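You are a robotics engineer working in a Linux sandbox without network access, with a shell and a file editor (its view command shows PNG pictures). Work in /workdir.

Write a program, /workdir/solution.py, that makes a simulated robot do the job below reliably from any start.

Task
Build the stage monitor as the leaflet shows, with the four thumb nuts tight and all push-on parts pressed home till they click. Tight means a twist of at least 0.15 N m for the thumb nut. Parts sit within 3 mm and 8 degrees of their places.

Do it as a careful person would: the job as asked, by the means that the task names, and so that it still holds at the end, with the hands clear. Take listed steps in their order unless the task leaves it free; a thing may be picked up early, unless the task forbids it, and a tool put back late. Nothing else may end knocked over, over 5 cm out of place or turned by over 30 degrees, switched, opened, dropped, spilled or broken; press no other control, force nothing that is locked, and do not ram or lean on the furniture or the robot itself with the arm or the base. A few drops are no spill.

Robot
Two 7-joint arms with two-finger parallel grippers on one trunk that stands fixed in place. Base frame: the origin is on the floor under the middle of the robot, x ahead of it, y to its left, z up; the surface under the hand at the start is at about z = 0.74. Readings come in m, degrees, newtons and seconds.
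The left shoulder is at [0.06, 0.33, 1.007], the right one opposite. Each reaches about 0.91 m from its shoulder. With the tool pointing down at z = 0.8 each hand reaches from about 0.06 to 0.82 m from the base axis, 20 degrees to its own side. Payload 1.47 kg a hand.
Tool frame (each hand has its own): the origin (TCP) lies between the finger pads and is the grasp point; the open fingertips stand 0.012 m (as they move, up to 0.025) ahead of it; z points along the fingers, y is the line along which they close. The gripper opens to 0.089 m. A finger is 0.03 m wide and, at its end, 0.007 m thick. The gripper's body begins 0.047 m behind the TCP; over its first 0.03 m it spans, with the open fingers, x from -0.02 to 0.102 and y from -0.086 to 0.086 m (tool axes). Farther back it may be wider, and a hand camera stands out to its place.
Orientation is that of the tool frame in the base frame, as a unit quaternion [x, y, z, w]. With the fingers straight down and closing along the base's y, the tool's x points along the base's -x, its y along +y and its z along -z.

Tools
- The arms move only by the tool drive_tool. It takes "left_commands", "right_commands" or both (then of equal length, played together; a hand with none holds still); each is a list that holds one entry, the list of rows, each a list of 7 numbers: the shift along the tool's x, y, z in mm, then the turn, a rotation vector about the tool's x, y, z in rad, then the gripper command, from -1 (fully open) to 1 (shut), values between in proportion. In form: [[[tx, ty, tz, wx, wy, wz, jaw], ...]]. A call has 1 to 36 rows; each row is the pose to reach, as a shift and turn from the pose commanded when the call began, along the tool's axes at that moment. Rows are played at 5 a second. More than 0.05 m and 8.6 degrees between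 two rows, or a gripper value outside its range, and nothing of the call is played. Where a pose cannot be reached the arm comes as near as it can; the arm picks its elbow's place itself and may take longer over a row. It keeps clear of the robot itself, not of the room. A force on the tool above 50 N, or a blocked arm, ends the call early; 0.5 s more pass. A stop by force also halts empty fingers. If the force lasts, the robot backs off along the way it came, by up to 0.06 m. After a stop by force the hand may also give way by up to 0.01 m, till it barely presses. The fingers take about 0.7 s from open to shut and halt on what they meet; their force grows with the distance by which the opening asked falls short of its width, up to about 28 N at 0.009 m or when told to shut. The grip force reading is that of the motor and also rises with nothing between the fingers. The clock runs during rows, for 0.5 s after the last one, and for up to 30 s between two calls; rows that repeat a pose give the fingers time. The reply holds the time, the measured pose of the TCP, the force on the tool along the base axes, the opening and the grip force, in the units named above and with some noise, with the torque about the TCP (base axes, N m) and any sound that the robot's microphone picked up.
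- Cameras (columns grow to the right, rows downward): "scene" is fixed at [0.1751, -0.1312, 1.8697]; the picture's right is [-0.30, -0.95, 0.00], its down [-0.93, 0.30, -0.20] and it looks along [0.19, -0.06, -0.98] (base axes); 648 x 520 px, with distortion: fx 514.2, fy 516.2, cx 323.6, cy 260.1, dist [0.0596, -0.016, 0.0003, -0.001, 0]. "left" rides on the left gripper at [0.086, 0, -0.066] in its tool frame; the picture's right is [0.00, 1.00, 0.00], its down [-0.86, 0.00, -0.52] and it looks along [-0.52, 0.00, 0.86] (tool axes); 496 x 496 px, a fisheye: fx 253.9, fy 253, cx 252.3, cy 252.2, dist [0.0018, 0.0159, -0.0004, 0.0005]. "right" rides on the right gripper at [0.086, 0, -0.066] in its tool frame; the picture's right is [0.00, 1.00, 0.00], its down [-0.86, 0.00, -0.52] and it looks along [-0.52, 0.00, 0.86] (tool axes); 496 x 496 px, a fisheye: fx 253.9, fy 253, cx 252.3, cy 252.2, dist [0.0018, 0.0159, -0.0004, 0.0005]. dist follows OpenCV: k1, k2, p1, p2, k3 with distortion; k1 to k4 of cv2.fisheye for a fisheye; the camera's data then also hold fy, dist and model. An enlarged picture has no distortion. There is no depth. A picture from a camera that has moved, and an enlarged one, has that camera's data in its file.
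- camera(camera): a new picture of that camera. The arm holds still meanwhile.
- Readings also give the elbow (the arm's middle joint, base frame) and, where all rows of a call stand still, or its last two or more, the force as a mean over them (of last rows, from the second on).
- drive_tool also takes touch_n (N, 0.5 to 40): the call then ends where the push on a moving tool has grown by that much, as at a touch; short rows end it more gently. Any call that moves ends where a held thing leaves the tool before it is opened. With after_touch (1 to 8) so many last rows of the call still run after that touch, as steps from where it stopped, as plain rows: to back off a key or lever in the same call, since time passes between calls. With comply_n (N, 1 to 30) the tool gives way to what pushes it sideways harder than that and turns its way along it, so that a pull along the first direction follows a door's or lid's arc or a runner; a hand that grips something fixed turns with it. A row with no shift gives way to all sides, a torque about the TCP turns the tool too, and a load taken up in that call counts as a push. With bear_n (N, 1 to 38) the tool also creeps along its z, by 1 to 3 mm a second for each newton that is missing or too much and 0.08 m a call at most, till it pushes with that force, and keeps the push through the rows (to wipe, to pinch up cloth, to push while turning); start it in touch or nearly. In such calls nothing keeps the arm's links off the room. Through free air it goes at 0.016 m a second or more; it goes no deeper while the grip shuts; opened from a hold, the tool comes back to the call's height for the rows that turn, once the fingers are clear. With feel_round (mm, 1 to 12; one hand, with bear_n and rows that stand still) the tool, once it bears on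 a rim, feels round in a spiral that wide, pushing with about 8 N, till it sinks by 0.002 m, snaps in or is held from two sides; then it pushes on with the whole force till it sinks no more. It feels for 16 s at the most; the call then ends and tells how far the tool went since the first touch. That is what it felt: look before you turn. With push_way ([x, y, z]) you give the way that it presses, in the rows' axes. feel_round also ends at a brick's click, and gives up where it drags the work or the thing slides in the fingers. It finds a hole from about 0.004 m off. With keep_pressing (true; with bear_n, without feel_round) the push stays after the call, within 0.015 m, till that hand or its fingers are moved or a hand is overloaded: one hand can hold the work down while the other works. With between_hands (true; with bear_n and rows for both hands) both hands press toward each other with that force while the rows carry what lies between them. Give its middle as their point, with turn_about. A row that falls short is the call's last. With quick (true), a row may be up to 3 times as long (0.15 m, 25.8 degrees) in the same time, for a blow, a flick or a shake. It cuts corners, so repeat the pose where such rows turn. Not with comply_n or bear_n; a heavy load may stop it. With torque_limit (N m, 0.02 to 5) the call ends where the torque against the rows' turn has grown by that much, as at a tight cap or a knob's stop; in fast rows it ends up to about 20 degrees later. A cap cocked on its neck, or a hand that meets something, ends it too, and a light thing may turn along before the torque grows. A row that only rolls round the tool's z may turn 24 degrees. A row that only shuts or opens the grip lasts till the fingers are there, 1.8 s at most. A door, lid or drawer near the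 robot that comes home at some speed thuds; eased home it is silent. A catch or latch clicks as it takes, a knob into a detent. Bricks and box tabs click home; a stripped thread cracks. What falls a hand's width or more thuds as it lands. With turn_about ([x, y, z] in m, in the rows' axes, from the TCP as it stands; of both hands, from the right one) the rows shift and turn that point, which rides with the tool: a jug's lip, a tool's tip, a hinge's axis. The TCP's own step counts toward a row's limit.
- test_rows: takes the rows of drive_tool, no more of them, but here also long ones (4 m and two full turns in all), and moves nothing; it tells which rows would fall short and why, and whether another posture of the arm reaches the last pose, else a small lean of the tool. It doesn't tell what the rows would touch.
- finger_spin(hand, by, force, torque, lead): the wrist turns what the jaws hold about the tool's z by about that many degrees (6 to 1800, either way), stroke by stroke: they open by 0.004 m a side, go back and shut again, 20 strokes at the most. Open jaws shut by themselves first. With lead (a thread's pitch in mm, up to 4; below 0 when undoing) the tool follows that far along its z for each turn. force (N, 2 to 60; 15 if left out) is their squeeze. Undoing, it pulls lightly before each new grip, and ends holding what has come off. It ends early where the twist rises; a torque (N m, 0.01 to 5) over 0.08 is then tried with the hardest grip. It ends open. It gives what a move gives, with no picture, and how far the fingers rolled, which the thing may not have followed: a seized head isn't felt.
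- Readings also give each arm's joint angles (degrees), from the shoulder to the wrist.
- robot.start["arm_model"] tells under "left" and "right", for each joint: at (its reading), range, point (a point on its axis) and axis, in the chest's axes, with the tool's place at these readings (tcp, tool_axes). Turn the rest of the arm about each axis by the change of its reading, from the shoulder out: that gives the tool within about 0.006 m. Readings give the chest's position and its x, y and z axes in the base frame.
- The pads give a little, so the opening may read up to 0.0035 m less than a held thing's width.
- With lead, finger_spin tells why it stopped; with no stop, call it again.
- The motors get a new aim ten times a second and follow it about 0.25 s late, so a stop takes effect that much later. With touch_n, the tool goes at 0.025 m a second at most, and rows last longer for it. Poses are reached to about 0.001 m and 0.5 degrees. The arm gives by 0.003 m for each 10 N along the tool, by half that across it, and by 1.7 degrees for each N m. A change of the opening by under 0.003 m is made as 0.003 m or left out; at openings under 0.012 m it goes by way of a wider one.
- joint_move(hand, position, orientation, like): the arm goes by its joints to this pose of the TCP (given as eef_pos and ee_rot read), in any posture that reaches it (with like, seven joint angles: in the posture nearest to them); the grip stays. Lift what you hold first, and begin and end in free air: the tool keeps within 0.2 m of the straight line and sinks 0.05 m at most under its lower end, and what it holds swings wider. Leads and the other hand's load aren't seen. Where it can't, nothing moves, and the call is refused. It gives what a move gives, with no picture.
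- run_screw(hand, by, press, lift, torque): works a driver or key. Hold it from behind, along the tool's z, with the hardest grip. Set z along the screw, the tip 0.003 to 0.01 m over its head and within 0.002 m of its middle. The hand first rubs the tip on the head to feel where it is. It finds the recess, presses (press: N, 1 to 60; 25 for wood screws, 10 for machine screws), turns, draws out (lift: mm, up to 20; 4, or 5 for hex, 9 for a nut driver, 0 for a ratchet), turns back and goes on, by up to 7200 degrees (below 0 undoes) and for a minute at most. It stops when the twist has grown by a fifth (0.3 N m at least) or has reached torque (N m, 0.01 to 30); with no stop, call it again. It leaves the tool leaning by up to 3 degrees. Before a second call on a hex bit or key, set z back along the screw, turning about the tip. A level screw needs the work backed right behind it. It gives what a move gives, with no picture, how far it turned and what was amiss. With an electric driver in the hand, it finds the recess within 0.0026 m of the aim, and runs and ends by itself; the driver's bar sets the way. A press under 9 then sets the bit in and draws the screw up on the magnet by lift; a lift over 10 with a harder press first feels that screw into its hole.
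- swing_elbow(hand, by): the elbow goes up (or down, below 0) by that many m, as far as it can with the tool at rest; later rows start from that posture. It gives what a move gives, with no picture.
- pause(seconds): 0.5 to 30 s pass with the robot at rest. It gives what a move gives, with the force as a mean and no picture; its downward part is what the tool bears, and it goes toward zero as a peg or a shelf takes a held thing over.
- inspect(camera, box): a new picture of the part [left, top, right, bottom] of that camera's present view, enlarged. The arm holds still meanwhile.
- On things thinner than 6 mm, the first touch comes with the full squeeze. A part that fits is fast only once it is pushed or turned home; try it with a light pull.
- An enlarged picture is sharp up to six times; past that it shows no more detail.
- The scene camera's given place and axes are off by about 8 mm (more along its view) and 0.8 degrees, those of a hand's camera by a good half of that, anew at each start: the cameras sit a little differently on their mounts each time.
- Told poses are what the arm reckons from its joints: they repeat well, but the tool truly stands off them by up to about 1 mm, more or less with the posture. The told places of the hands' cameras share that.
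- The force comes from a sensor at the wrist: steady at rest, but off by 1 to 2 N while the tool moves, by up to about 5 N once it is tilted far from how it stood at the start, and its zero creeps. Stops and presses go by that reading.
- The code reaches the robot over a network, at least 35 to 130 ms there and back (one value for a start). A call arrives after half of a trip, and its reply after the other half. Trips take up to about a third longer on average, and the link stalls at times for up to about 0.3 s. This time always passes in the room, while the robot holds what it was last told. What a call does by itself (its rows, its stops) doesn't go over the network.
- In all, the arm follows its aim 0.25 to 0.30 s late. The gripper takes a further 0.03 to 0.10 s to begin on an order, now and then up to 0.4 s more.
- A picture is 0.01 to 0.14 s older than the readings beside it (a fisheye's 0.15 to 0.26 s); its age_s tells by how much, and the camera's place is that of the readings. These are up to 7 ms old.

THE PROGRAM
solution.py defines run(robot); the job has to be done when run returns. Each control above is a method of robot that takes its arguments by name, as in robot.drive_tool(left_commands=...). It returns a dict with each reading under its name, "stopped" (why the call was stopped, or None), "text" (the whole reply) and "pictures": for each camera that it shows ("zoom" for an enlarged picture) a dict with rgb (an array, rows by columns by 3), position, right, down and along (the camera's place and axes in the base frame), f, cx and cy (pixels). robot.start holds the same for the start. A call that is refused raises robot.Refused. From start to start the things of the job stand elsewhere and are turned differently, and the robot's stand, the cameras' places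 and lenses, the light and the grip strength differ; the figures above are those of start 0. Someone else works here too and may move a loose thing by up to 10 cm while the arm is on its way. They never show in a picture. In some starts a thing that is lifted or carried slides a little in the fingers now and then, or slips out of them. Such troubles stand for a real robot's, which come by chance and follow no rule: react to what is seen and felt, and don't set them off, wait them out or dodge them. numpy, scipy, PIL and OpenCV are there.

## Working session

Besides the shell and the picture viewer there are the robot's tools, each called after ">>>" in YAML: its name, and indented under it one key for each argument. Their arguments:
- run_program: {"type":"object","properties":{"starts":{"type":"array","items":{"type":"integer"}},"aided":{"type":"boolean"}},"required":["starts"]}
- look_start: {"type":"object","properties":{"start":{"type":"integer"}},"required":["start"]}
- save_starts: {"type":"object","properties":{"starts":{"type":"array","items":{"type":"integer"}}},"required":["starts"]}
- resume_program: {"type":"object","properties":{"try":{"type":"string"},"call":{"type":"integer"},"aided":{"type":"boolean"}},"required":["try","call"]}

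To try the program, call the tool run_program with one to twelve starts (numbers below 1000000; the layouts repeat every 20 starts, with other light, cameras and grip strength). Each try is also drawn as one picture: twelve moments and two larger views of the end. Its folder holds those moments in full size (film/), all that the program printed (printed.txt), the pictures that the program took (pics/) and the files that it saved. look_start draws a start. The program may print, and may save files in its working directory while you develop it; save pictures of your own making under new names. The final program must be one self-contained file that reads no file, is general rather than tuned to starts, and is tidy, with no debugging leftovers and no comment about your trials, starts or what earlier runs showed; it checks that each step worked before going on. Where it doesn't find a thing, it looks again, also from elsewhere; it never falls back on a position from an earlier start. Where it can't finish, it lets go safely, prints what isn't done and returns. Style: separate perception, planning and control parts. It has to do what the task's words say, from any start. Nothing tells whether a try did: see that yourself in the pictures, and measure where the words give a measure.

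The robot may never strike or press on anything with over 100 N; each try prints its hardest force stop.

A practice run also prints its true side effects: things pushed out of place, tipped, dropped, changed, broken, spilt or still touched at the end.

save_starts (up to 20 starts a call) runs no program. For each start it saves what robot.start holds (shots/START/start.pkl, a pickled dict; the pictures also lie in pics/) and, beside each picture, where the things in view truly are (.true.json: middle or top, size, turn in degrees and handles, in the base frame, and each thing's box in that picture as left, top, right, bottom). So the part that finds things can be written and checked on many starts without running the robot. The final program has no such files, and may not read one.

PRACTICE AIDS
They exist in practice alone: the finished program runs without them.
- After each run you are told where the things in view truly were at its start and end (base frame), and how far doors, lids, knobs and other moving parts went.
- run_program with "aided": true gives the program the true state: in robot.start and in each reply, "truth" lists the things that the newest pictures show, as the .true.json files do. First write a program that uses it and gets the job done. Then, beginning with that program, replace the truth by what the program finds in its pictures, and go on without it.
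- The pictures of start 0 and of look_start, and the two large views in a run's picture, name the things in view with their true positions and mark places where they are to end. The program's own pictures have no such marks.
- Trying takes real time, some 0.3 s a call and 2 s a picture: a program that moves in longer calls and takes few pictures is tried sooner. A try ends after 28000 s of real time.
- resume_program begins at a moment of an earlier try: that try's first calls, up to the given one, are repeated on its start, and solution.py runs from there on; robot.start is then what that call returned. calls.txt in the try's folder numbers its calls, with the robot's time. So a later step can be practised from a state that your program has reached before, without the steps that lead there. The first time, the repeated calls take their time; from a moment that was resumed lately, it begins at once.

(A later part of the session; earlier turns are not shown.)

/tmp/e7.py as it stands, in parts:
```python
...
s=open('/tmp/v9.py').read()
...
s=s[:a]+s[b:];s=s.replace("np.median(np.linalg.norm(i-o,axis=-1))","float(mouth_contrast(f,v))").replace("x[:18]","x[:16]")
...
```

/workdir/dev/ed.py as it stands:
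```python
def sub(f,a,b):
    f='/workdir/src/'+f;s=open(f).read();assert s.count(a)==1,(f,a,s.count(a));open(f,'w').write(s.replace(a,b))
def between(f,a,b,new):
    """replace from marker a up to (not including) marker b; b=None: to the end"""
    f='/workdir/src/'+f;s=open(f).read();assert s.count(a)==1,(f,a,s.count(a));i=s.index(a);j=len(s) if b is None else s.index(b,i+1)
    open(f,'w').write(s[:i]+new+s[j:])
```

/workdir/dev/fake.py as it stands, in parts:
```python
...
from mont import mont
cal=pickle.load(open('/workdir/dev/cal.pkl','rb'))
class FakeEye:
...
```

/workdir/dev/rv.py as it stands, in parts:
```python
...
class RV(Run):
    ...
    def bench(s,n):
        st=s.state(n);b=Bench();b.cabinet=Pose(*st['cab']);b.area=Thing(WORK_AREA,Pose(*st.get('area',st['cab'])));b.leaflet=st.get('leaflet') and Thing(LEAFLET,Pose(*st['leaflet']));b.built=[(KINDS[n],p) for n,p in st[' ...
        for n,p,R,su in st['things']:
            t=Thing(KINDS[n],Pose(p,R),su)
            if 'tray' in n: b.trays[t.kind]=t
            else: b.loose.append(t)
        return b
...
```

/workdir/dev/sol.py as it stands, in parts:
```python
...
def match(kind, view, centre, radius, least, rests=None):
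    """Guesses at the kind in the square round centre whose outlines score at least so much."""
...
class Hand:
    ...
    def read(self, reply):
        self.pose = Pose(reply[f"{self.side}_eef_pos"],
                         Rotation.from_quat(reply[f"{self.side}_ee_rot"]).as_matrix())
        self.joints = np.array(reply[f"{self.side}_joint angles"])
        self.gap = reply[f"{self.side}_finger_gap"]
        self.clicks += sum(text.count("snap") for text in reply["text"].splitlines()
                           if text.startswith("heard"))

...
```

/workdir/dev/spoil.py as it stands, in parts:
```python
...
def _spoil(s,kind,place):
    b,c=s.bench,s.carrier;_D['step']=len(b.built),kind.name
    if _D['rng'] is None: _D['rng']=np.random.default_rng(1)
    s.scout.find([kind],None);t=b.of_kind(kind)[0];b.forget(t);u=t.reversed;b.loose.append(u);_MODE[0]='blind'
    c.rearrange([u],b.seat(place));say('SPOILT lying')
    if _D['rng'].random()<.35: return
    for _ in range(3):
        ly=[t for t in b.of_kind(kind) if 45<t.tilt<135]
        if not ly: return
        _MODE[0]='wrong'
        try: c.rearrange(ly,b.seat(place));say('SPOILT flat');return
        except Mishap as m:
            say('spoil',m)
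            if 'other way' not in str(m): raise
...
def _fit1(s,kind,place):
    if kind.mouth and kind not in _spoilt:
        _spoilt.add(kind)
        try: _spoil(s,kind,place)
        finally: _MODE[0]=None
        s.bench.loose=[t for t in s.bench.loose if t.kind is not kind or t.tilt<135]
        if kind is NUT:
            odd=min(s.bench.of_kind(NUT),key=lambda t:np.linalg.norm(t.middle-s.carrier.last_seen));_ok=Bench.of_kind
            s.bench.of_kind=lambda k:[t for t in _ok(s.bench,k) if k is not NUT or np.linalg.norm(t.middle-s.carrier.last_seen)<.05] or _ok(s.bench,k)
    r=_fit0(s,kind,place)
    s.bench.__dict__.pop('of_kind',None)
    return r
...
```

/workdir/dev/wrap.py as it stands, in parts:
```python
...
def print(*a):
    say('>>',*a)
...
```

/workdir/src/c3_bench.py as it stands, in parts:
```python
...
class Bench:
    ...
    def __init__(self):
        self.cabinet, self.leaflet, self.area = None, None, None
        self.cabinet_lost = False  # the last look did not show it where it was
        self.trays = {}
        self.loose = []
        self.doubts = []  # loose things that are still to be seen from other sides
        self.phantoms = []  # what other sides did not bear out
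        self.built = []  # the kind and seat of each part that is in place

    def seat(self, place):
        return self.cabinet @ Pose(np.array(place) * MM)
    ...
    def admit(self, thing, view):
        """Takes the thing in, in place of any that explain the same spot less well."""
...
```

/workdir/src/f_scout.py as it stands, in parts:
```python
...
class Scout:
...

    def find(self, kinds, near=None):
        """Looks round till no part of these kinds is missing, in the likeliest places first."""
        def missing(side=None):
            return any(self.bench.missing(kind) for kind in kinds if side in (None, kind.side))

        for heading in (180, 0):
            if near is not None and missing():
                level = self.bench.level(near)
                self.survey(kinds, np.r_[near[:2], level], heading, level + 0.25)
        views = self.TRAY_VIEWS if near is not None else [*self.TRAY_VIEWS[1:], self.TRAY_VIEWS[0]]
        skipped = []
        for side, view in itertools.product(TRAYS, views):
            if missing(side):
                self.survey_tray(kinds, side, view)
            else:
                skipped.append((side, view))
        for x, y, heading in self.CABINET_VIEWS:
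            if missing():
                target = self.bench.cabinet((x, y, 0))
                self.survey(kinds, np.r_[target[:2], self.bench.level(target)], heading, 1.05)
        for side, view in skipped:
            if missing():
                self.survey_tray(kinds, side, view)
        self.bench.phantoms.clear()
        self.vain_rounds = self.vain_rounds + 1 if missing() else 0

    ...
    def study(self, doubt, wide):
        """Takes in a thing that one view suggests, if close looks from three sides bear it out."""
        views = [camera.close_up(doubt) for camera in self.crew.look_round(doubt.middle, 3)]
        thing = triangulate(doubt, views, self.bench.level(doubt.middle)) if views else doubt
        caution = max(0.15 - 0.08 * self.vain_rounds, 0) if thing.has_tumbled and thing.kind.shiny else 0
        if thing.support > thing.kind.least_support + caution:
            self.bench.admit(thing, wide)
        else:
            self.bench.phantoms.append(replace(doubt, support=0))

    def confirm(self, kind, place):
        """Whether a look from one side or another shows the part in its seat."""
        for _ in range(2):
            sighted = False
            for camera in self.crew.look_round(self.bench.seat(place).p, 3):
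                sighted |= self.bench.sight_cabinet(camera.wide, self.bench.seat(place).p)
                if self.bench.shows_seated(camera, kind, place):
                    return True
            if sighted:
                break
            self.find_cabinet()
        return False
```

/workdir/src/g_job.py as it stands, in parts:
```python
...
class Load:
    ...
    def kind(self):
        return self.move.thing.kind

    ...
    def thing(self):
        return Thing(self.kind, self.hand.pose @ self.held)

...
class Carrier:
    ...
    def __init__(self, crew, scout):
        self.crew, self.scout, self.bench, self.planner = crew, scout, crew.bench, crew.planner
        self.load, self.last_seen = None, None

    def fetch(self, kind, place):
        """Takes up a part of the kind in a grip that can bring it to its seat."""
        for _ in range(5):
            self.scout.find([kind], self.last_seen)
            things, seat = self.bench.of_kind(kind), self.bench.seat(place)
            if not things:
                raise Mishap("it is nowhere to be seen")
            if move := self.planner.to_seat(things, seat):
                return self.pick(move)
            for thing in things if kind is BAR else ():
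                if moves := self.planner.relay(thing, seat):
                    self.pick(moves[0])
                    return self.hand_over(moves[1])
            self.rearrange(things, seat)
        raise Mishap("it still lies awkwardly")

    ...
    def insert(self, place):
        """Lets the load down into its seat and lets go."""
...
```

```bash
cd /workdir && cat dev/rv.py; sed -n 256,275p src/b_things.py; sed -n 85,188p src/c2_find.py
```

```text
from data import *
from sol import *
import sol
from mont import mont
KINDS={k.name:k for k in [*LEAFLET_ORDER,*TRAYS.values(),CABINET]}
class RV(Run):
    def __init__(s,d):
        super().__init__(d if '/' in d else '/workdir/runs/'+d);s.vn={n:k for n,t,k in s.notes if t=='view'};s.adj=[(n,k) for n,t,k in s.notes if t=='adjust']
    def view(s,n,mount=None,gains=None):
        k=s.vn[n];return View(s.pic(n),Pose(*k['tool']),k['gap'],k['mount'] if mount is None else mount,k['gains'] if gains is None else gains)
    def state(s,n):
        st=[k for m,t,k in s.notes if t=='state' and m<=n][-1];return st
    def bench(s,n):
        st=s.state(n);b=Bench();b.cabinet=Pose(*st['cab']);b.area=Thing(WORK_AREA,Pose(*st.get('area',st['cab'])));b.leaflet=st.get('leaflet') and Thing(LEAFLET,Pose(*st['leaflet']));b.built=[(KINDS[n],p) for n,p in st['built']]
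        for n,p,R,su in st['things']:
            t=Thing(KINDS[n],Pose(p,R),su)
            if 'tray' in n: b.trays[t.kind]=t
            else: b.loose.append(t)
        return b
    def planner(s,b): return Planner({h:Arm(s.log[0][2],h) for h in('left','right')},b)
def ov(v,things,up=1):
    im=np.uint8(np.clip(v.rgb*v.gains,0,255))[...,::-1];im=cv2.resize(im,None,fx=up,fy=up)
    for t,c in things:
        for p in t.kind.looks(t.pose):
            P,_=outline(p.pieces,t.pose.local(v.camera.p),1.2e-3,p.behind)
            for u in (v.project(t.pose(P))+.5)*up-.5: cv2.circle(im,tuple(np.int32(np.clip(u,-9e3,9e3)*8)),6,c,-1,shift=3)
    return im
def showadj(r,n,who=None,up=1):
    out=[]
    for m,k in r.adj:
        if m==n and (who is None or who==k['who']):
            K=KINDS[k['kind']];out.append(ov(r.view(k['views'][-1]),[(Thing(K,Pose(*k['a'])),(0,0,255)),(Thing(K,Pose(*k['b'])),(0,255,0))],up))
    return out
def grid(ims,cols,path='/tmp/a.png',size=None):
    if size: ims=[cv2.resize(i,(size,size),interpolation=cv2.INTER_AREA) for i in ims]
    ims=list(ims)+[ims[0]*0]*(-len(ims)%cols);cv2.imwrite(path,np.vstack([np.hstack(ims[i:i+cols]) for i in range(0,len(ims),cols)]))

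NUT_SOLID = [drum((10, 0), (10, 10.8), (9.5, 11.7))]
NUT = Kind(
    "thumb nut",
    [*(Patch(ANY, [ring(radius, z)], side=side)
       for z, side in ((11.7, 1), (0, -1)) for radius in (9.6, 2.7)), Patch(ANY, NUT_SOLID)],
    NUT_SOLID, count=4, grain=1.1 * MM, tumbles=[(45, 0), (90, 0)], mouth=(3.25, 4.05), shiny=True,
    hold=(0, 0, 7.5), width=21 * MM, depth=4 * MM, seats=[(x, y, 8.5) for x, y in STUDS],
    entry=8.5 * MM, leeway=4.5 * MM, proud=4.4 * MM, press_gap=0)

TWEETER_BODY = drum((18.5, 0), (18.5, 17.5))
TWEETER_FLANGE = drum((25, 17.5), (25, 28), (23.7, 29.7))
TWEETER = Kind(
    "tweeter",
    [Patch(ANY, [ring(23.7, 29.7)], side=1),
     Patch(DARK, [drum((12, 29.7), (10.4, 32.2), (6, 35), (0.5, 36))], side=1),
     Patch(DARK, [TWEETER_BODY], [TWEETER_FLANGE * (1.04, 1.04, 1)], side=1),
     Patch(DARK, [TWEETER_BODY], side=-1), Patch(ANY, [TWEETER_FLANGE], [TWEETER_BODY], side=-1)],
    [TWEETER_BODY, TWEETER_FLANGE], grain=1.8 * MM,
    tumbles=[(35, 0), (70, 0), (100, 0), (135, 0), (170, 0)],
def match_circle(kind, view, centre):
    """For each blob that may be the plate's circle, leaning any way, the poses that would explain it."""
    (tone, radius, height), eye, found = kind.circle, view.camera.p, []
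    rgb, shown = plan_view(view, centre, 0.28, kind.grain)
    blobs = np.uint8(shown & (tone.measure(rgb) > tone.least + 0.08))
    for contour in cv2.findContours(blobs, cv2.RETR_LIST, cv2.CHAIN_APPROX_NONE)[0]:
        if cv2.contourArea(contour) < (radius * MM / kind.grain) ** 2:
            continue
        points = centre + np.c_[contour[:, 0] - len(rgb) // 2, np.zeros(len(contour))] * kind.grain
        sight = Pose(eye, turn_onto(UP, unit(points.mean(0) - eye)))
        rays = sight.local(points)
        rays /= rays[:, 2:]
        middle, (minor, major), angle = cv2.fitEllipse(np.float32(rays[:, :2]))
        radii = np.linalg.norm(((rays - np.r_[middle, 1]) @ turn_z(angle))[:, :2] / (minor, major), axis=1)
        place, slant = np.r_[middle, 1] * 2 * radius * MM / major, np.arccos(min(minor / major, 1))
        if radii.std() < 0.03 and TABLE - 0.03 < sight(place)[2] < CABINET_TOP + 0.06:
            turns = [turn_z(angle) @ turn((0, np.pi + lean, 0)) @ turn_z(spin)
                     for lean in (slant, -slant) for spin in range(0, kind.symmetry, 15)]
            found.append([sight @ Pose(place, R) @ Pose(-UP * height * MM) for R in turns])
    return found


def refine(thing, views, reach, rise=1.5):
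    """A thing at rest, fitted to the views; it may be higher or lower than thought by rise mm."""
    lean = 8 if 15 < thing.tilt < 165 else 1 if thing.kind.hold else 0
    return adjust(thing, views, Pose(thing.middle), (10, 10, rise, lean, lean, 8), reach)


def identify(kind, view, point, level, rests):
    """Fits of the kind, at rest on that level, where a close view shows the point; best first."""
    fits, ray = [], point - view.camera.p
    for rest in rests:
        height = next(resting_poses(kind, rest, UP * level))(kind.middle)[2]
        centre = point + ray * (height - point[2]) / ray[2]
        guesses = match(kind, view, np.r_[centre[:2], level], 0.008 + kind.size / 5, 0.2, [rest])
        fits += [refine(guess, [view], 2.2 * kind.grain) for guess in guesses[:3]
                 if guess.support > guesses[0].support - 0.15]
    return sorted(fits, key=oddness)


def oddness(thing):
    """Lower for a better fit; of two that look alike, the one that is the right way up wins."""
    return thing.tilt / 1800 - thing.support


def mouth_contrast(thing, view):
    """How clearly the mouth of the underside shows anywhere near the middle of that face."""
    centres = block(*[np.arange(-3.5, 3.6, 0.2)] * 2, (0,))[:, None]
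    inner, outer = (ANY.measure(view.colours(view.project(thing.pose(centres + ring(radius, 0)))))
                    for radius in thing.kind.mouth)
    return np.percentile(np.linalg.norm(inner - outer, axis=-1), 40, axis=1).max()


def is_reversed(thing, view):
    """Whether the end of a small part that a close view shows is in fact its other one."""
    slant = angle_between(thing.pose.axis, view.camera.p - thing.middle)
    if not thing.kind.mouth or 62 < slant < 118:
        return False
    if slant < 90:
        return mouth_contrast(thing.reversed, view) > 0.21
    return mouth_contrast(thing, view) < 0.17


def triangulate(thing, views, level):
    """The thing in whatever pose agrees best with close views from several sides."""
    kind, starts = thing.kind, [thing]
    steepest = max(tilt for tilt, _ in (*kind.rests, *kind.tumbles))
    rests = [(tilt, 0) for tilt in range(0, 181, 20) if tilt < steepest + 20]
    for view in views:
        for fit in identify(kind, view, thing.middle, level, rests)[:3]:
            nearer = unit(view.camera.p - fit.middle)
            starts += [Thing(kind, fit.pose.shifted(nearer * step * MM)) for step in (0, 6, 12, 20)]
    fits = [adjust(start, views, Pose(start.middle), (5, 5, 5, 15, 15, 15), 4 * MM) for start in starts]
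    return min(fits, key=oddness)


def find_leaflet(views, cabinet):
    """The leaflet that stands behind the cabinet, known by its white margins, or None."""
    grain, half = 4 * MM, 0.32
    centre = cabinet.at_height(TABLE).p + (0.14 + half, 0, 0)
    margins = False
    for view in views:
        rgb, shown = plan_view(view, centre, half, grain)
        level = rgb.min(-1)
        grey = shown & (level > 0.8 * rgb.max(-1)) & (level > 0.6 * WOOD.min())
        busy = cv2.morphologyEx(np.log(level + 20), cv2.MORPH_GRADIENT, np.ones((3, 3))) > 0.15
        thin = level > 1.25 * cv2.morphologyEx(level, cv2.MORPH_OPEN, np.ones((9, 9)))
        margins |= grey & busy & thin
    groups = ndimage.label(ndimage.binary_dilation(margins, iterations=2))[0] * margins
    sizes = np.bincount(groups.ravel())[1:]
    if not len(sizes) or sizes.max() < 300:
        return None
    cells = np.argwhere(groups == sizes.argmax() + 1)[:, ::-1] - len(margins) // 2
    points = centre + np.c_[cells * grain, np.zeros(len(cells))]

    def foot(heading):
        local = points @ turn_z(heading)
        return local[local[:, 0] < np.percentile(local[:, 0], 0.3) + 0.012]

    heading = max(np.arange(-35, 35.1, 0.5), key=lambda heading: len(foot(heading)))
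    low, high = foot(heading).min(0), foot(heading).max(0)
    return Thing(LEAFLET, Pose(R=turn_z(heading)) @ Pose((low[0], (low[1] + high[1]) / 2, TABLE)))
```

```bash
cd /workdir && cat > /tmp/st.py <<'E'
import re,glob,numpy as np
rows=[]
for f in sorted(glob.glob('/workdir/runs/02[0124]_*/log.txt')):
    last=None;L=open(f,errors='replace').read().splitlines()
    for i,l in enumerate(L):
        m=re.match(r'# (LETGO|DROPPED) (.*?) \[(.*?)\]',l)
        if m: last=np.array(m[3].split(),float)
        m=re.match(r'# study .*-> (thumb nut|level knob|guard bar) \[(.*?)\] t(\d+) s(\S+)',l)
        if m and float(m[4])>.56 and last is not None and int(m[3])>15:
            p=np.array(m[2].split(),float)
            # true if later gripped there
            ok=False
            for j in range(i,len(L)):
                q=re.match(r'# PICK \w \[(.*?)\]',L[j])
                if q and np.linalg.norm(np.array(q[1].split(),float)-p)<6:
                    nxt=[x for x in L[j+1:j+40] if re.match(r'# (>>|SETDOWN|LETGO|DROPPED)',x)]
                    if nxt and not ('did not close' in nxt[0] or 'no longer' in nxt[0] or 'met some' in nxt[0]): ok=True;break
            rows.append((m[1],ok,float(m[4]),int(m[3]),p,np.linalg.norm((p-last)[:2]),f.split('/')[3]))
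for k in('thumb nut','level knob'):
  for ok in(True,False):
    print(k,ok,' '.join('%.2f@%d'%(r[2],r[5]) for r in sorted(rows,key=lambda r:r[5]) if r[0]==k and r[1]==ok))
for r in rows:
    if not r[1] and r[5]<150: print(r)
E
dev/py /tmp/st.py; grep -n "least_support" src/b_things.py
```

```text
thumb nut True 0.82@1 0.79@1 0.74@1 0.72@1 0.79@1 0.81@1 0.85@1 0.81@1 0.77@1 0.81@1 0.82@1 0.81@1 0.80@1 0.70@1 0.77@1 0.75@2 0.81@2 0.82@2 0.77@2 0.79@2 0.72@2 0.82@2 0.72@2 0.75@2 0.86@2 0.77@3 0.76@3 0.74@3 0.76@3 0.71@3 0.79@3 0.91@3 0.74@3 0.73@4 0.77@4 0.77@4 0.70@5 0.78@7 0.66@7 0.70@7 0.70@7 0.79@8 0.82@9 0.72@19 0.84@41 0.84@53 0.80@59 0.77@235 0.78@282 0.81@438
thumb nut False 0.71@2 0.75@3 0.57@21 0.61@40 0.57@54 0.60@63 0.59@64 0.58@64 0.57@65 0.63@75 0.60@82 0.73@88 0.64@88 0.62@90 0.63@95 0.62@97 0.62@110 0.66@121 0.69@124 0.71@124 0.59@138 0.64@138 0.64@154 0.63@169 0.69@172 0.64@172 0.66@172 0.68@178 0.57@180 0.60@182 0.64@194 0.61@194 0.65@200 0.63@208 0.64@214 0.74@214 0.58@219 0.58@229 0.63@237 0.72@238 0.66@241 0.80@241 0.57@247 0.57@247 0.58@249 0.58@249 0.60@252 0.72@253 0.61@273 0.65@274 0.62@281 0.63@285 0.62@297 0.57@297 0.57@306 0.57@307 0.70@317 0.71@317 0.71@318 0.71@320 0.72@339 0.64@346 0.63@347 0.72@347 0.64@348 0.69@349 0.62@349 0.67@350 0.66@352 0.63@354 0.80@354 0.68@360 0.68@361 0.66@362 0.63@363 0.69@363 0.61@363 0.67@366 0.64@367 0.68@367 0.69@370 0.59@376 0.57@378 0.78@388 0.57@388 0.85@392 0.57@398 0.59@399 0.60@401 0.63@419 0.62@468 0.73@470 0.61@474 0.58@510 0.61@520 0.58@520 0.69@531 0.70@532 0.61@542 0.59@542 0.74@573 0.62@599 0.57@605 0.66@620 0.70@648 0.64@713
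level knob True 0.86@0 0.80@0 1.00@0 0.92@0 0.95@1 1.00@1 1.00@1 0.95@1 1.00@1 0.86@1 1.00@1 1.00@2 1.00@2 0.81@2 0.99@2 1.00@2 0.93@3 1.00@3 1.00@3 0.78@3 1.00@3 0.80@3 1.00@4 1.00@4 1.00@4 1.00@4 1.00@4
level knob False 0.88@1 0.57@179 0.59@222 0.62@246 0.59@252 0.59@314 0.60@430 0.57@491 0.69@632
('thumb nut', False, 0.62, 83, array([ 593., -196.,  852.]), np.float64(110.01818031580054), '020_start77')
('thumb nut', False, 0.61, 84, array([ 488., -186.,  852.]), np.float64(40.607881008493905), '020_start77')
('thumb nut', False, 0.57, 83, array([ 549., -154.,  856.]), np.float64(54.589376255824725), '020_start77')
('thumb nut', False, 0.6, 82, array([ 558., -157.,  857.]), np.float64(63.953107821277925), '020_start77')
('thumb nut', False, 0.64, 96, array([ 215., -501.,  751.]), np.float64(138.6542462386205), '020_start80')
('guard bar', False, 0.58, 20, array([483., -31., 760.]), np.float64(26.92582403567252), '020_start80')
('guard bar', False, 0.57, 21, array([483., -31., 760.]), np.float64(26.92582403567252), '020_start80')
('level knob', False, 0.88, 138, array([ 517., -430.,  756.]), np.float64(1.0), '020_start85')
('guard bar', False, 0.7, 78, array([ 540., -193.,  850.]), np.float64(23.021728866442675), '020_start86')
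('guard bar', False, 0.63, 78, array([ 527., -194.,  849.]), np.float64(24.351591323771842), '020_start86')
('guard bar', False, 0.64, 79, array([ 527., -194.,  849.]), np.float64(24.351591323771842), '020_start86')
('guard bar', False, 0.61, 79, array([ 527., -194.,  850.]), np.float64(24.351591323771842), '020_start86')
('thumb nut', False, 0.63, 81, array([ 445., -655.,  764.]), np.float64(75.8023746329889), '021_start104')
('thumb nut', False, 0.64, 99, array([ 592., -599.,  749.]), np.float64(88.02272433866155), '021_start104')
('thumb nut', False, 0.57, 98, array([ 579., -506.,  775.]), np.float64(21.95449840010015), '021_start104')
('thumb nut', False, 0.63, 81, array([ 595., -606.,  772.]), np.float64(95.63472172804185), '021_start104')
('thumb nut', False, 0.59, 81, array([ 451., -384.,  751.]), np.float64(138.00362314084367), '022_start116')
('thumb nut', False, 0.6, 19, array([ 440., -143.,  863.]), np.float64(82.71033792700887), '022_start120')
('thumb nut', False, 0.59, 35, array([ 439., -143.,  863.]), np.float64(64.35060217278468), '022_start120')
('thumb nut', False, 0.69, 96, array([417.,  24., 757.]), np.float64(124.33824833895642), '022_start120')
('thumb nut', False, 0.58, 35, array([ 439., -143.,  864.]), np.float64(64.35060217278468), '022_start120')
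('thumb nut', False, 0.62, 22, array([ 395., -188.,  857.]), np.float64(90.0222194794152), '022_start120')
('thumb nut', False, 0.57, 37, array([ 439., -144.,  863.]), np.float64(65.05382386916237), '022_start120')
('thumb nut', False, 0.62, 85, array([416.,  -3., 758.]), np.float64(97.74456506629922), '022_start120')
('thumb nut', False, 0.66, 84, array([416.,  21., 757.]), np.float64(121.2023102090055), '022_start120')
('thumb nut', False, 0.73, 23, array([ 393., -186.,  856.]), np.float64(88.0), '022_start120')
('thumb nut', False, 0.71, 20, array([ 392., -100.,  856.]), np.float64(2.23606797749979), '022_start120')
('thumb nut', False, 0.71, 84, array([417.,  24., 756.]), np.float64(124.33824833895642), '022_start120')
('thumb nut', False, 0.75, 90, array([ 328., -689.,  756.]), np.float64(3.1622776601683795), '024_start113')
100:    least_support: float = 0.55  # of its outline, for it to be believed
234:    rests=[(0, 0), (84, 0), (180, 0)], tumbles=[(60, 0), (110, 0)], least_support=0.5,
243:    tumbles=[], circle=(RED, 48, 5), least_support=0.45,
253:    tumbles=[], circle=(YELLOW, 38.2, 49.7), least_support=0.45,
294:    rests=[(94, 0), (110, 0)], tumbles=[(70, 0), (130, 0)], least_support=0.5, shiny=True,
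303:    least_support=0.62, hold=(0, 0, 25), width=17 * MM, seats=[(-66, -14, -18)],
318:    least_support=0.62, hold=(0, 0, 8), width=22 * MM, seats=[(x, y, 0) for x, y in CORNER_PINS],
```

```bash
cd /workdir && cat > /tmp/e1.py <<'E'
import sys,re; sys.path.insert(0,'/workdir/dev')
from ed import *
sub('c3_bench.py','''        self.built = []  # the kind and seat of each part that is in place
''','''        self.built = []  # the kind and seat of each part that is in place
        self.last_seen = None  # where the part that was last worked on was, as far as is known
''')
sub('f_scout.py','''    def find(self, kinds, near=None):
        """Looks round till no part of these kinds is missing, in the likeliest places first."""
''','''    def find(self, kinds):
        """Looks round till no part of these kinds is missing, in the likeliest places first."""
        near = self.bench.last_seen

''')
between('f_scout.py','        caution = max(0.15','    def confirm(','''        if thing.support > thing.kind.least_support + self.caution(thing):
            self.bench.admit(thing, wide)
        else:
            self.bench.phantoms.append(replace(doubt, support=0))

    def caution(self, thing):
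        """The extra support that a shiny part needs if it has tumbled, as glints can look like that.

        It is less near where the part was lost, and after each search that was in vain.
        """
        if not (thing.has_tumbled and thing.kind.shiny):
            return 0
        near = self.bench.last_seen
        distance = np.inf if near is None else np.linalg.norm((thing.middle - near)[:2])
        return max(np.interp(distance, (0.06, 0.15), (0.07, 0.19)) - 0.08 * self.vain_rounds, 0)

''')
f='/workdir/src/g_job.py';s=open(f).read()
s=s.replace('self.load, self.last_seen = None, None','self.load = None').replace(', self.last_seen)',')').replace('self.last_seen','self.bench.last_seen')
open(f,'w').write(s)
E
python3 /tmp/e1.py; grep -n "last_seen" src/g_job.py dev/*.py | cut -c1-170; sed -i 's/s.scout.find(\[kind\],None)/s.scout.find([kind])/; s/s\.carrier\.last_seen/s.bench.last_seen/g' dev/spoil.py; cat src/b_things.py
```

```text
src/g_job.py:60:        self.bench.last_seen = things[0].middle
src/g_job.py:88:        self.bench.last_seen = thing.middle
src/g_job.py:151:        self.bench.last_seen = load.thing.middle
dev/sol.py:1981:        self.load, self.last_seen = None, None
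dev/sol.py:1986:            self.scout.find([kind], self.last_seen)
dev/sol.py:2009:                return self.scout.find([thing.kind], self.last_seen)
dev/sol.py:2010:        self.last_seen = things[0].middle
dev/sol.py:2038:        self.last_seen = thing.middle
dev/sol.py:2101:        self.last_seen = load.thing.middle
dev/spoil.py:31:            odd=min(s.bench.of_kind(NUT),key=lambda t:np.linalg.norm(t.middle-s.carrier.last_seen));_ok=Bench.of_kind
dev/spoil.py:32:            s.bench.of_kind=lambda k:[t for t in _ok(s.bench,k) if k is not NUT or np.linalg.norm(t.middle-s.carrier.last_seen)<.05] or _ok(s.bench,k)
# ======================================================================================
# The things of the job
# ======================================================================================

TABLE = 0.74
CABINET_TOP = TABLE + 0.1
TRAY_FLOOR = TABLE + 0.005
WOOD = np.array([195.0, 155.0, 105.0])  # pictures are balanced so that the baffle has this colour


@dataclass(frozen=True)
class Tone:
    """Turns colours into a number that is high on one material; 0.1 is a faint step."""
    measure: object
    least: float = -9.0  # the material never reads lower than this
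    signed: bool = True  # if not, there are three numbers, and any change in them counts

    def __neg__(self):
        return Tone(lambda rgb: -self.measure(rgb))


def hue(weights, least):
    """A tone that does not depend on brightness."""
    return Tone(lambda rgb: rgb @ np.float32(weights) / (rgb.sum(-1) + 30), least)


ANY = Tone(lambda rgb: np.log(rgb + 20) / 2, signed=False)
DARK = Tone(lambda rgb: -np.log(rgb.max(-1) + 15) / 2, -2.42)
PALE = Tone(lambda rgb: np.log(rgb.min(-1) + 15) / 2, 2.2)
GLEAM = Tone(lambda rgb: np.maximum(PALE.measure(rgb), 2.33) * 1.5, 3.5)
WOODY = Tone(lambda rgb: (rgb @ np.float32([[1, -0.7], [0, 0], [-0.5, 2.6]])).min(-1) / 120, 0.2)
BLUE = hue((0, -1.5, 1.5), 0.1)
RED = hue((1.3, -1.6, 0.3), 0.15)
YELLOW = hue((0.5, 1, -1.5), 0.2)
TEAL = hue((-1.6, 0.8, 0.8), 0.08)


# Shapes are convex pieces, each given by its corners; their arguments are in millimetres.
def ring(radius, z, x=0, y=0, count=48):
    a = np.linspace(0, 2 * np.pi, count, endpoint=False)
    return np.c_[x + radius * np.cos(a), y + radius * np.sin(a), np.full(count, z)] * MM


def drum(*profile, x=0, y=0):
    """A body of revolution through (radius, height) pairs."""
    return np.vstack([ring(radius, z, x, y) for radius, z in profile])


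def block(xs, ys, zs):
    return np.array(list(itertools.product(xs, ys, zs))) * MM


def rod(start, end, radius):
    circle = ring(radius, 0, count=16) @ turn_onto(UP, np.subtract(end, start)).T
    return np.vstack([circle + np.array(point) * MM for point in (start, end)])


def lugged_plate(*heights):
    """The outline that gasket and woofer share."""
    return np.vstack([ring(radius, z, x, y) for z in heights
                      for x, y, radius in [(0, 0, 58), *((x, y, 9) for x, y in LUGS)]])


def bent_bar(radius, foot):
    bend = [(60 + 12 * np.cos(a), 0, 29 + 12 * np.sin(a)) for a in np.linspace(0, np.pi / 2, 3)]
    path = [(72, 0, foot), *bend]
    path += [(-x, y, z) for x, y, z in path[::-1]]
    return [rod(start, end, radius) for start, end in zip(path, path[1:])]


@dataclass
class Patch:
    """Convex pieces whose joint outline shows in a tone."""
    tone: Tone
    pieces: list
    behind: list = ()  # pieces that may hide some of that outline
    slack: float = 1.0  # above 1 for a gleam, whose edges shift with the light
    side: int = 0  # 1 if it shows only from above its top, -1 if only from below that

    def shows_to(self, eye):
        heights = self.pieces[0][:, 2]
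        grazing = 0 if np.ptp(heights) else 0.3 * np.hypot(*eye[:2])  # edge-on, a face is a mere line
        return not self.side or self.side * (eye[2] - heights.max()) >= grazing


@dataclass(eq=False)
class Kind:
    """A kind of thing, in its own frame: the origin under its middle, z up as it is fitted."""
    name: str
    patches: list
    solid: list
    lying: list = ()  # other patches, if it looks different on its side
    count: int = 1
    grain: float = 1.3 * MM  # the pixel size at which it is searched for
    symmetry: float = 0  # the turn about z that leaves it alike; 0 for a round thing
    rests: list = ((0, 0),)  # how it is laid out: (tilt about x, mm that a rack lifts it)
    tumbles: list = ((45, 0), (90, 0), (135, 0), (180, 0))  # how it may lie after a fall
    circle: tuple = ()  # of a plate: the tone, radius and height in mm of the ring in its middle
    mouth: tuple = ()  # of a small part: radii in mm within and round the hole in its underside
    least_support: float = 0.55  # of its outline, for it to be believed
    shiny: bool = False  # without a colour of its own, so that other edges can pass for it
    hold: tuple = ()  # the point, in mm, on which the pads close
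    headings: tuple = (0,)  # of the tool as it holds, beyond those that symmetry gives
    width: float = 0  # of what the pads close on
    depth: float = 4.5 * MM  # how far the fingertips reach past the hold
    seats: list = ()  # in mm: a part's places on the cabinet, or a tray's places for the bars
    entry: float = 0  # how far above its seat it begins to engage
    leeway: float = 0  # how far above its seat it may be let go
    proud: float = MM  # how far above its seat it rests till it is fastened
    press_gap: float = None  # the opening at which the fingertips bear on its top
    side: str = "right"  # of the cabinet, where it is looked for first

    def looks(self, pose):
        return self.lying if self.lying and pose.axis[2] < 0.7 else self.patches

    @cached_property
    def corners(self):
        return np.vstack(self.solid)

    @cached_property
    def middle(self):
        return (self.corners.min(0) + self.corners.max(0)) / 2

    @cached_property
    def core(self):
        """The middle of its longest piece."""
        return max(self.solid, key=lambda piece: np.ptp(piece, axis=0).max()).mean(0)

    @cached_property
    def size(self):
        return np.linalg.norm(self.corners - self.middle, axis=1).max()

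    @property
    def play(self):
        """The most that it stands above its seat once it has gone in."""
        return max(self.leeway, self.proud) + 2.5 * MM

    @cached_property
    def seated(self):
        """The kind as it shows in its seat, without what the baffle hides."""
        floor = (-1, -1, -self.seats[0][2] * MM)
        return replace(self, patches=[
            replace(patch, pieces=[np.maximum(piece, floor) for piece in patch.pieces])
            for patch in self.patches])


@dataclass(eq=False)
class Thing:
    kind: Kind
    pose: Pose
    support: float = 1.0  # the share of its outline that the pictures bear out

    @property
    def middle(self):
        return self.pose(self.kind.middle)

    @property
    def tilt(self):
        return angle_between(self.pose.axis, UP)

    @property
    def has_tumbled(self):
        return all(abs(self.tilt - tilt) > 20 for tilt, _ in self.kind.rests)

    @property
    def reversed(self):
        """The same thing, taken to lie the other way up."""
        flip = Pose(self.kind.middle, turn((np.pi, 0, 0))) @ Pose(-self.kind.middle)
        return replace(self, pose=self.pose @ flip)

    @property
    def pieces(self):
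        return [self.pose(piece) for piece in self.kind.solid]

    @property
    def top(self):
        """The middle of its highest part."""
        corners = self.pose(self.kind.corners)
        return corners[corners[:, 2] > corners[:, 2].max() - 0.5 * MM].mean(0)

    @property
    def foot(self):
        """The point under its middle that is level with its lowest part."""
        return np.r_[self.middle[:2], self.pose(self.kind.corners)[:, 2].min()]

    def covers(self, points):
        """Which points lie within its extent as seen from above."""
        local, corners = self.pose.local(points)[..., :2], self.kind.corners[:, :2]
        return ((local > corners.min(0)) & (local < corners.max(0))).all(-1)


LUGS = [(-45, -45), (45, 45), (-45, 45), (45, -45)]
STUDS = [(x, y + 62) for x, y in LUGS]
CORNER_PINS = [(-79, -134), (79, -134), (79, 134), (-79, 134)]
HOLES = [(0, 62, 49), (0, -60, 20.5), (-62, -82, 16.2), (62, -82, 16.2), (-66, -14, 5.2),
         (-72, 39, 4.2), (-72, 85, 4.2), (72, 39, 4.2), (72, 85, 4.2)]

CABINET = Kind(
    "cabinet", grain=4 * MM, symmetry=360,
    patches=[Patch(WOODY, [block((-95, 95), (-150, 150), (0,))]),
             *(Patch(-WOODY, [ring(r, 0, x, y)]) for x, y, r in HOLES)],
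    solid=[block((-95, 95), (-150, 150), (-100, 0)), drum((3, 0), (3, 12.5), y=-124),
           *(drum((2.5, 0), (2.5, 17), x=x, y=y) for x, y in STUDS),
           *(drum((4, 0), (4, 8.5), x=x, y=y) for x, y in CORNER_PINS)])

# The leaflet is a tent card; its origin is the middle of the foot that faces the robot.
LEAFLET = Kind("leaflet", [], [block((x - 3, 270), (-215, 215), (0, 2 * x + 40))
                               for x in range(0, 130, 20)])
# Round the cabinet's first place: the strip of table that is worked on, and the far left corner,
# which the hands keep out of.
WORK_AREA = Kind("work area", [], [block((-208, 360), (-650, 490), (0,))])
KEEP_OUT = np.array([(140, 455, 600), (370, 250, 600), (900, 250, 600), (140, 900, 600)]) * MM


def tray(name, tone, racks, seats=()):
    rims = [*(block((-160, 160), (y * 119, y * 125), (0, 12)) for y in (-1, 1)),
            *(block((x * 154, x * 160), (-125, 125), (0, 12)) for x in (-1, 1))]
    return Kind(name, [Patch(tone, [block((-160, 160), (-125, 125), (0, 11))]),
                       *(Patch(-tone, [rack]) for rack in racks)],
                [block((-160, 160), (-125, 125), (0, 5)), *rims, *racks],
                grain=4 * MM, symmetry=360, seats=seats)


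TRAYS = {
    "right": tray("teal tray", TEAL, [block((15, 45), (-100, -70), (5, 24))]),
    "left": tray("yellow tray", YELLOW,
                 [*(block((x - 11, x + 11), (-107, -37), (5, 19)) for x in (-27, 117)),
                  *(block((x - 4, x + 4), (-22, 114), (5, 13)) for x in (-104, -49))],
                 seats=[(45, -50.3, 8), (45, -92.3, 8)])}

TUBE_SOLID = [drum((15, 0), (16, 3), (16, 49)), drum((21, 48.5), (21, 58.5))]
TUBE = Kind(
    "port tube", [Patch(DARK, TUBE_SOLID)], TUBE_SOLID, count=2, grain=2.5 * MM,
    rests=[(0, 0), (84, 0), (180, 0)], tumbles=[(60, 0), (110, 0)], least_support=0.5,
    hold=(0, 0, 53.5), width=42 * MM, seats=[(-62, -82, -48.5), (62, -82, -48.5)],
    entry=48.5 * MM, leeway=23 * MM, press_gap=34 * MM)

GASKET = Kind(
    "gasket",
    [Patch(RED, [lugged_plate(0, 5)]), Patch(-RED, [ring(48, 5)]),
     *(Patch(ANY, [ring(3.3, 5, x, y)]) for x, y in LUGS)],
    [lugged_plate(0, 5)], grain=2.5 * MM, symmetry=90, rests=[(0, 0), (0, 8)],
    tumbles=[], circle=(RED, 48, 5), least_support=0.45,
    hold=(0, 51.5, 2.5), headings=(0, 180), width=11 * MM, depth=3.5 * MM,
    seats=[(0, 62, 0)], entry=17 * MM, leeway=3 * MM, side="left")

WOOFER_PLUG = drum((11, 45), (11, 64), (8, 71), (2, 74))
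WOOFER = Kind(
    "woofer",
    [Patch(DARK, [lugged_plate(47, 50)]), Patch(YELLOW, [ring(38.2, 49.7)], [WOOFER_PLUG]),
     *(Patch(ANY, [ring(3.3, 50, x, y)], [WOOFER_PLUG]) for x, y in LUGS)],
    [lugged_plate(46, 50), drum((30, 0), (46, 46)), WOOFER_PLUG], grain=2.5 * MM, symmetry=90,
    tumbles=[], circle=(YELLOW, 38.2, 49.7), least_support=0.45,
    hold=(0, 0, 58), headings=range(0, 90, 15), width=22 * MM, depth=6 * MM,
    seats=[(0, 62, -41)], entry=41 * MM, leeway=2 * MM, side="left")

NUT_SOLID = [drum((10, 0), (10, 10.8), (9.5, 11.7))]
NUT = Kind(
    "thumb nut",
    [*(Patch(ANY, [ring(radius, z)], side=side)
       for z, side in ((11.7, 1), (0, -1)) for radius in (9.6, 2.7)), Patch(ANY, NUT_SOLID)],
    NUT_SOLID, count=4, grain=1.1 * MM, tumbles=[(45, 0), (90, 0)], mouth=(3.25, 4.05), shiny=True,
    hold=(0, 0, 7.5), width=21 * MM, depth=4 * MM, seats=[(x, y, 8.5) for x, y in STUDS],
    entry=8.5 * MM, leeway=4.5 * MM, proud=4.4 * MM, press_gap=0)

TWEETER_BODY = drum((18.5, 0), (18.5, 17.5))
TWEETER_FLANGE = drum((25, 17.5), (25, 28), (23.7, 29.7))
TWEETER = Kind(
    "tweeter",
    [Patch(ANY, [ring(23.7, 29.7)], side=1),
     Patch(DARK, [drum((12, 29.7), (10.4, 32.2), (6, 35), (0.5, 36))], side=1),
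     Patch(DARK, [TWEETER_BODY], [TWEETER_FLANGE * (1.04, 1.04, 1)], side=1),
     Patch(DARK, [TWEETER_BODY], side=-1), Patch(ANY, [TWEETER_FLANGE], [TWEETER_BODY], side=-1)],
    [TWEETER_BODY, TWEETER_FLANGE], grain=1.8 * MM,
    tumbles=[(35, 0), (70, 0), (100, 0), (135, 0), (170, 0)],
    hold=(0, 0, 24), width=50 * MM, depth=5 * MM, seats=[(0, -60, -19)], entry=19 * MM,
    leeway=8 * MM)

HORN_SOLID = [drum((28.8, 0), (29, 24.2))]
HORN = Kind(
    "horn", [Patch(BLUE, HORN_SOLID)], HORN_SOLID, grain=2 * MM, hold=(0, 0, 16),
    width=58 * MM, depth=7 * MM, seats=[(0, -60, 0)], entry=16 * MM, leeway=6 * MM,
    proud=2 * MM, press_gap=47 * MM)

BAR_SOLID = [*bent_bar(5, 13), *(drum((2, 0), (4, 4), (4, 11), x=x) for x in (-72, 72)),
             *(drum((7, 11), (7, 13), x=x) for x in (-72, 72))]
BAR = Kind(
    "guard bar",
    [Patch(ANY, BAR_SOLID[3:4], BAR_SOLID[2:5:2]),
     Patch(ANY, [*BAR_SOLID[:3], BAR_SOLID[10]], BAR_SOLID[3:4]),
     Patch(ANY, [*BAR_SOLID[4:7], BAR_SOLID[9]], BAR_SOLID[3:4])],
    BAR_SOLID, count=2, grain=2 * MM, symmetry=180,
    lying=[Patch(GLEAM, bent_bar(2.7, 3), slack=2), Patch(ANY, BAR_SOLID[7:], BAR_SOLID[:7], 1.3)],
    rests=[(94, 0), (110, 0)], tumbles=[(70, 0), (130, 0)], least_support=0.5, shiny=True,
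    hold=(30, 0, 41), headings=(0, 180), width=10 * MM, depth=7 * MM,
    seats=[(0, 39, -11), (0, 85, -11)], entry=11 * MM, leeway=6 * MM, proud=1.5 * MM,
    press_gap=0, side="left")

FUSE_CAP, FUSE_STEM = drum((8.5, 18.2), (8.5, 32)), drum((3, 0), (5, 3), (5, 18.2))
FUSE = Kind(
    "fuse", [Patch(RED, [FUSE_CAP]), Patch(ANY, [FUSE_STEM], [drum((9.5, 17.2), (9.5, 32))])],
    [FUSE_CAP, FUSE_STEM], rests=[(0, 1), (88, 0)], tumbles=[(60, 0), (110, 0), (180, 0)],
    least_support=0.62, hold=(0, 0, 25), width=17 * MM, seats=[(-66, -14, -18)],
    entry=18 * MM, leeway=10 * MM, proud=6.5 * MM, press_gap=0)

KNOB_SOLID = [drum((11.5, 0), (11.5, 16.3))]
KNOB = Kind(
    "level knob",
    [Patch(PALE, [ring(11.4, 16.3)], side=1), Patch(ANY, KNOB_SOLID),
     *(Patch(ANY, [ring(radius, 0)], side=-1) for radius in (11.4, 3.3))],
    KNOB_SOLID, mouth=(2.5, 4.5), shiny=True,
    hold=(0, 0, 10), width=23 * MM, depth=5 * MM, seats=[(0, -124, 2)],
    entry=10.5 * MM, leeway=4 * MM, proud=1.5 * MM, press_gap=0)

BUMPER_SOLID = [drum((11.1, 0), (11, 8.5), (10.7, 13.3), (4, 16))]
BUMPER = Kind(
    "bumper", [Patch(DARK, BUMPER_SOLID)], BUMPER_SOLID, count=4, mouth=(3.2, 5.8),
    least_support=0.62, hold=(0, 0, 8), width=22 * MM, seats=[(x, y, 0) for x, y in CORNER_PINS],
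    entry=8.5 * MM, leeway=2.5 * MM, press_gap=0)

LEAFLET_ORDER = [TUBE, GASKET, WOOFER, NUT, TWEETER, HORN, BAR, FUSE, KNOB, BUMPER]
SEARCH_ORDER = [WOOFER, GASKET, BAR, HORN, TUBE, TWEETER, FUSE, NUT, KNOB, BUMPER]

FULL_GAP = 0.0889
LENS = np.array([0.086, 0, -0.066])  # in the tool's frame, as are the pieces below
HAND_BODY = [
    np.vstack([block((-22, 27), (-54, 54), (-45,)), block((-40, 40), (-50, 50), (-150,))]),
    drum((42, -150), (42, -185)), drum((42, -185), (60, -215), (60, -290)),
    block((-61, -30), (-22, 22), (-79, -122)),
    np.vstack([block((68, 108), (-19, 19), (-80,)), block((92,), (-19, 19), (-62, -102)),
               block((35,), (-8, 8), (-112, -130))])]


def fingertip(gap):
    """How far the fingertips stand ahead of the TCP; they swing on 55 mm links."""
    return np.sqrt(0.055 ** 2 - (gap / 2 - 0.009) ** 2) - 0.03


def finger_pieces(gap):
    """Convex pieces that cover both fingers."""
    y, z = gap / 2 / MM, fingertip(gap) / MM
    pad = block((-15, 15), (y, y + 7), (z, z - 42))
    backing = block((-9, 9), (y, y + 14), (z - 8, z - 42))
    inner_link = np.vstack([block((-16, 16), (y + 2, y + 16), (z - 40,)),
                            block((-16, 16), (10, 28), (-60,))])
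    outer_link = np.vstack([block((-8, 8), (y + 6, y + 18), (z - 42,)),
                            block((-8, 8), (40, 54 + 0.75 * y), (z - 66, z - 82))])
    return [piece * (1, side, 1) for piece in (pad, backing, inner_link, outer_link)
            for side in (1, -1)]
```

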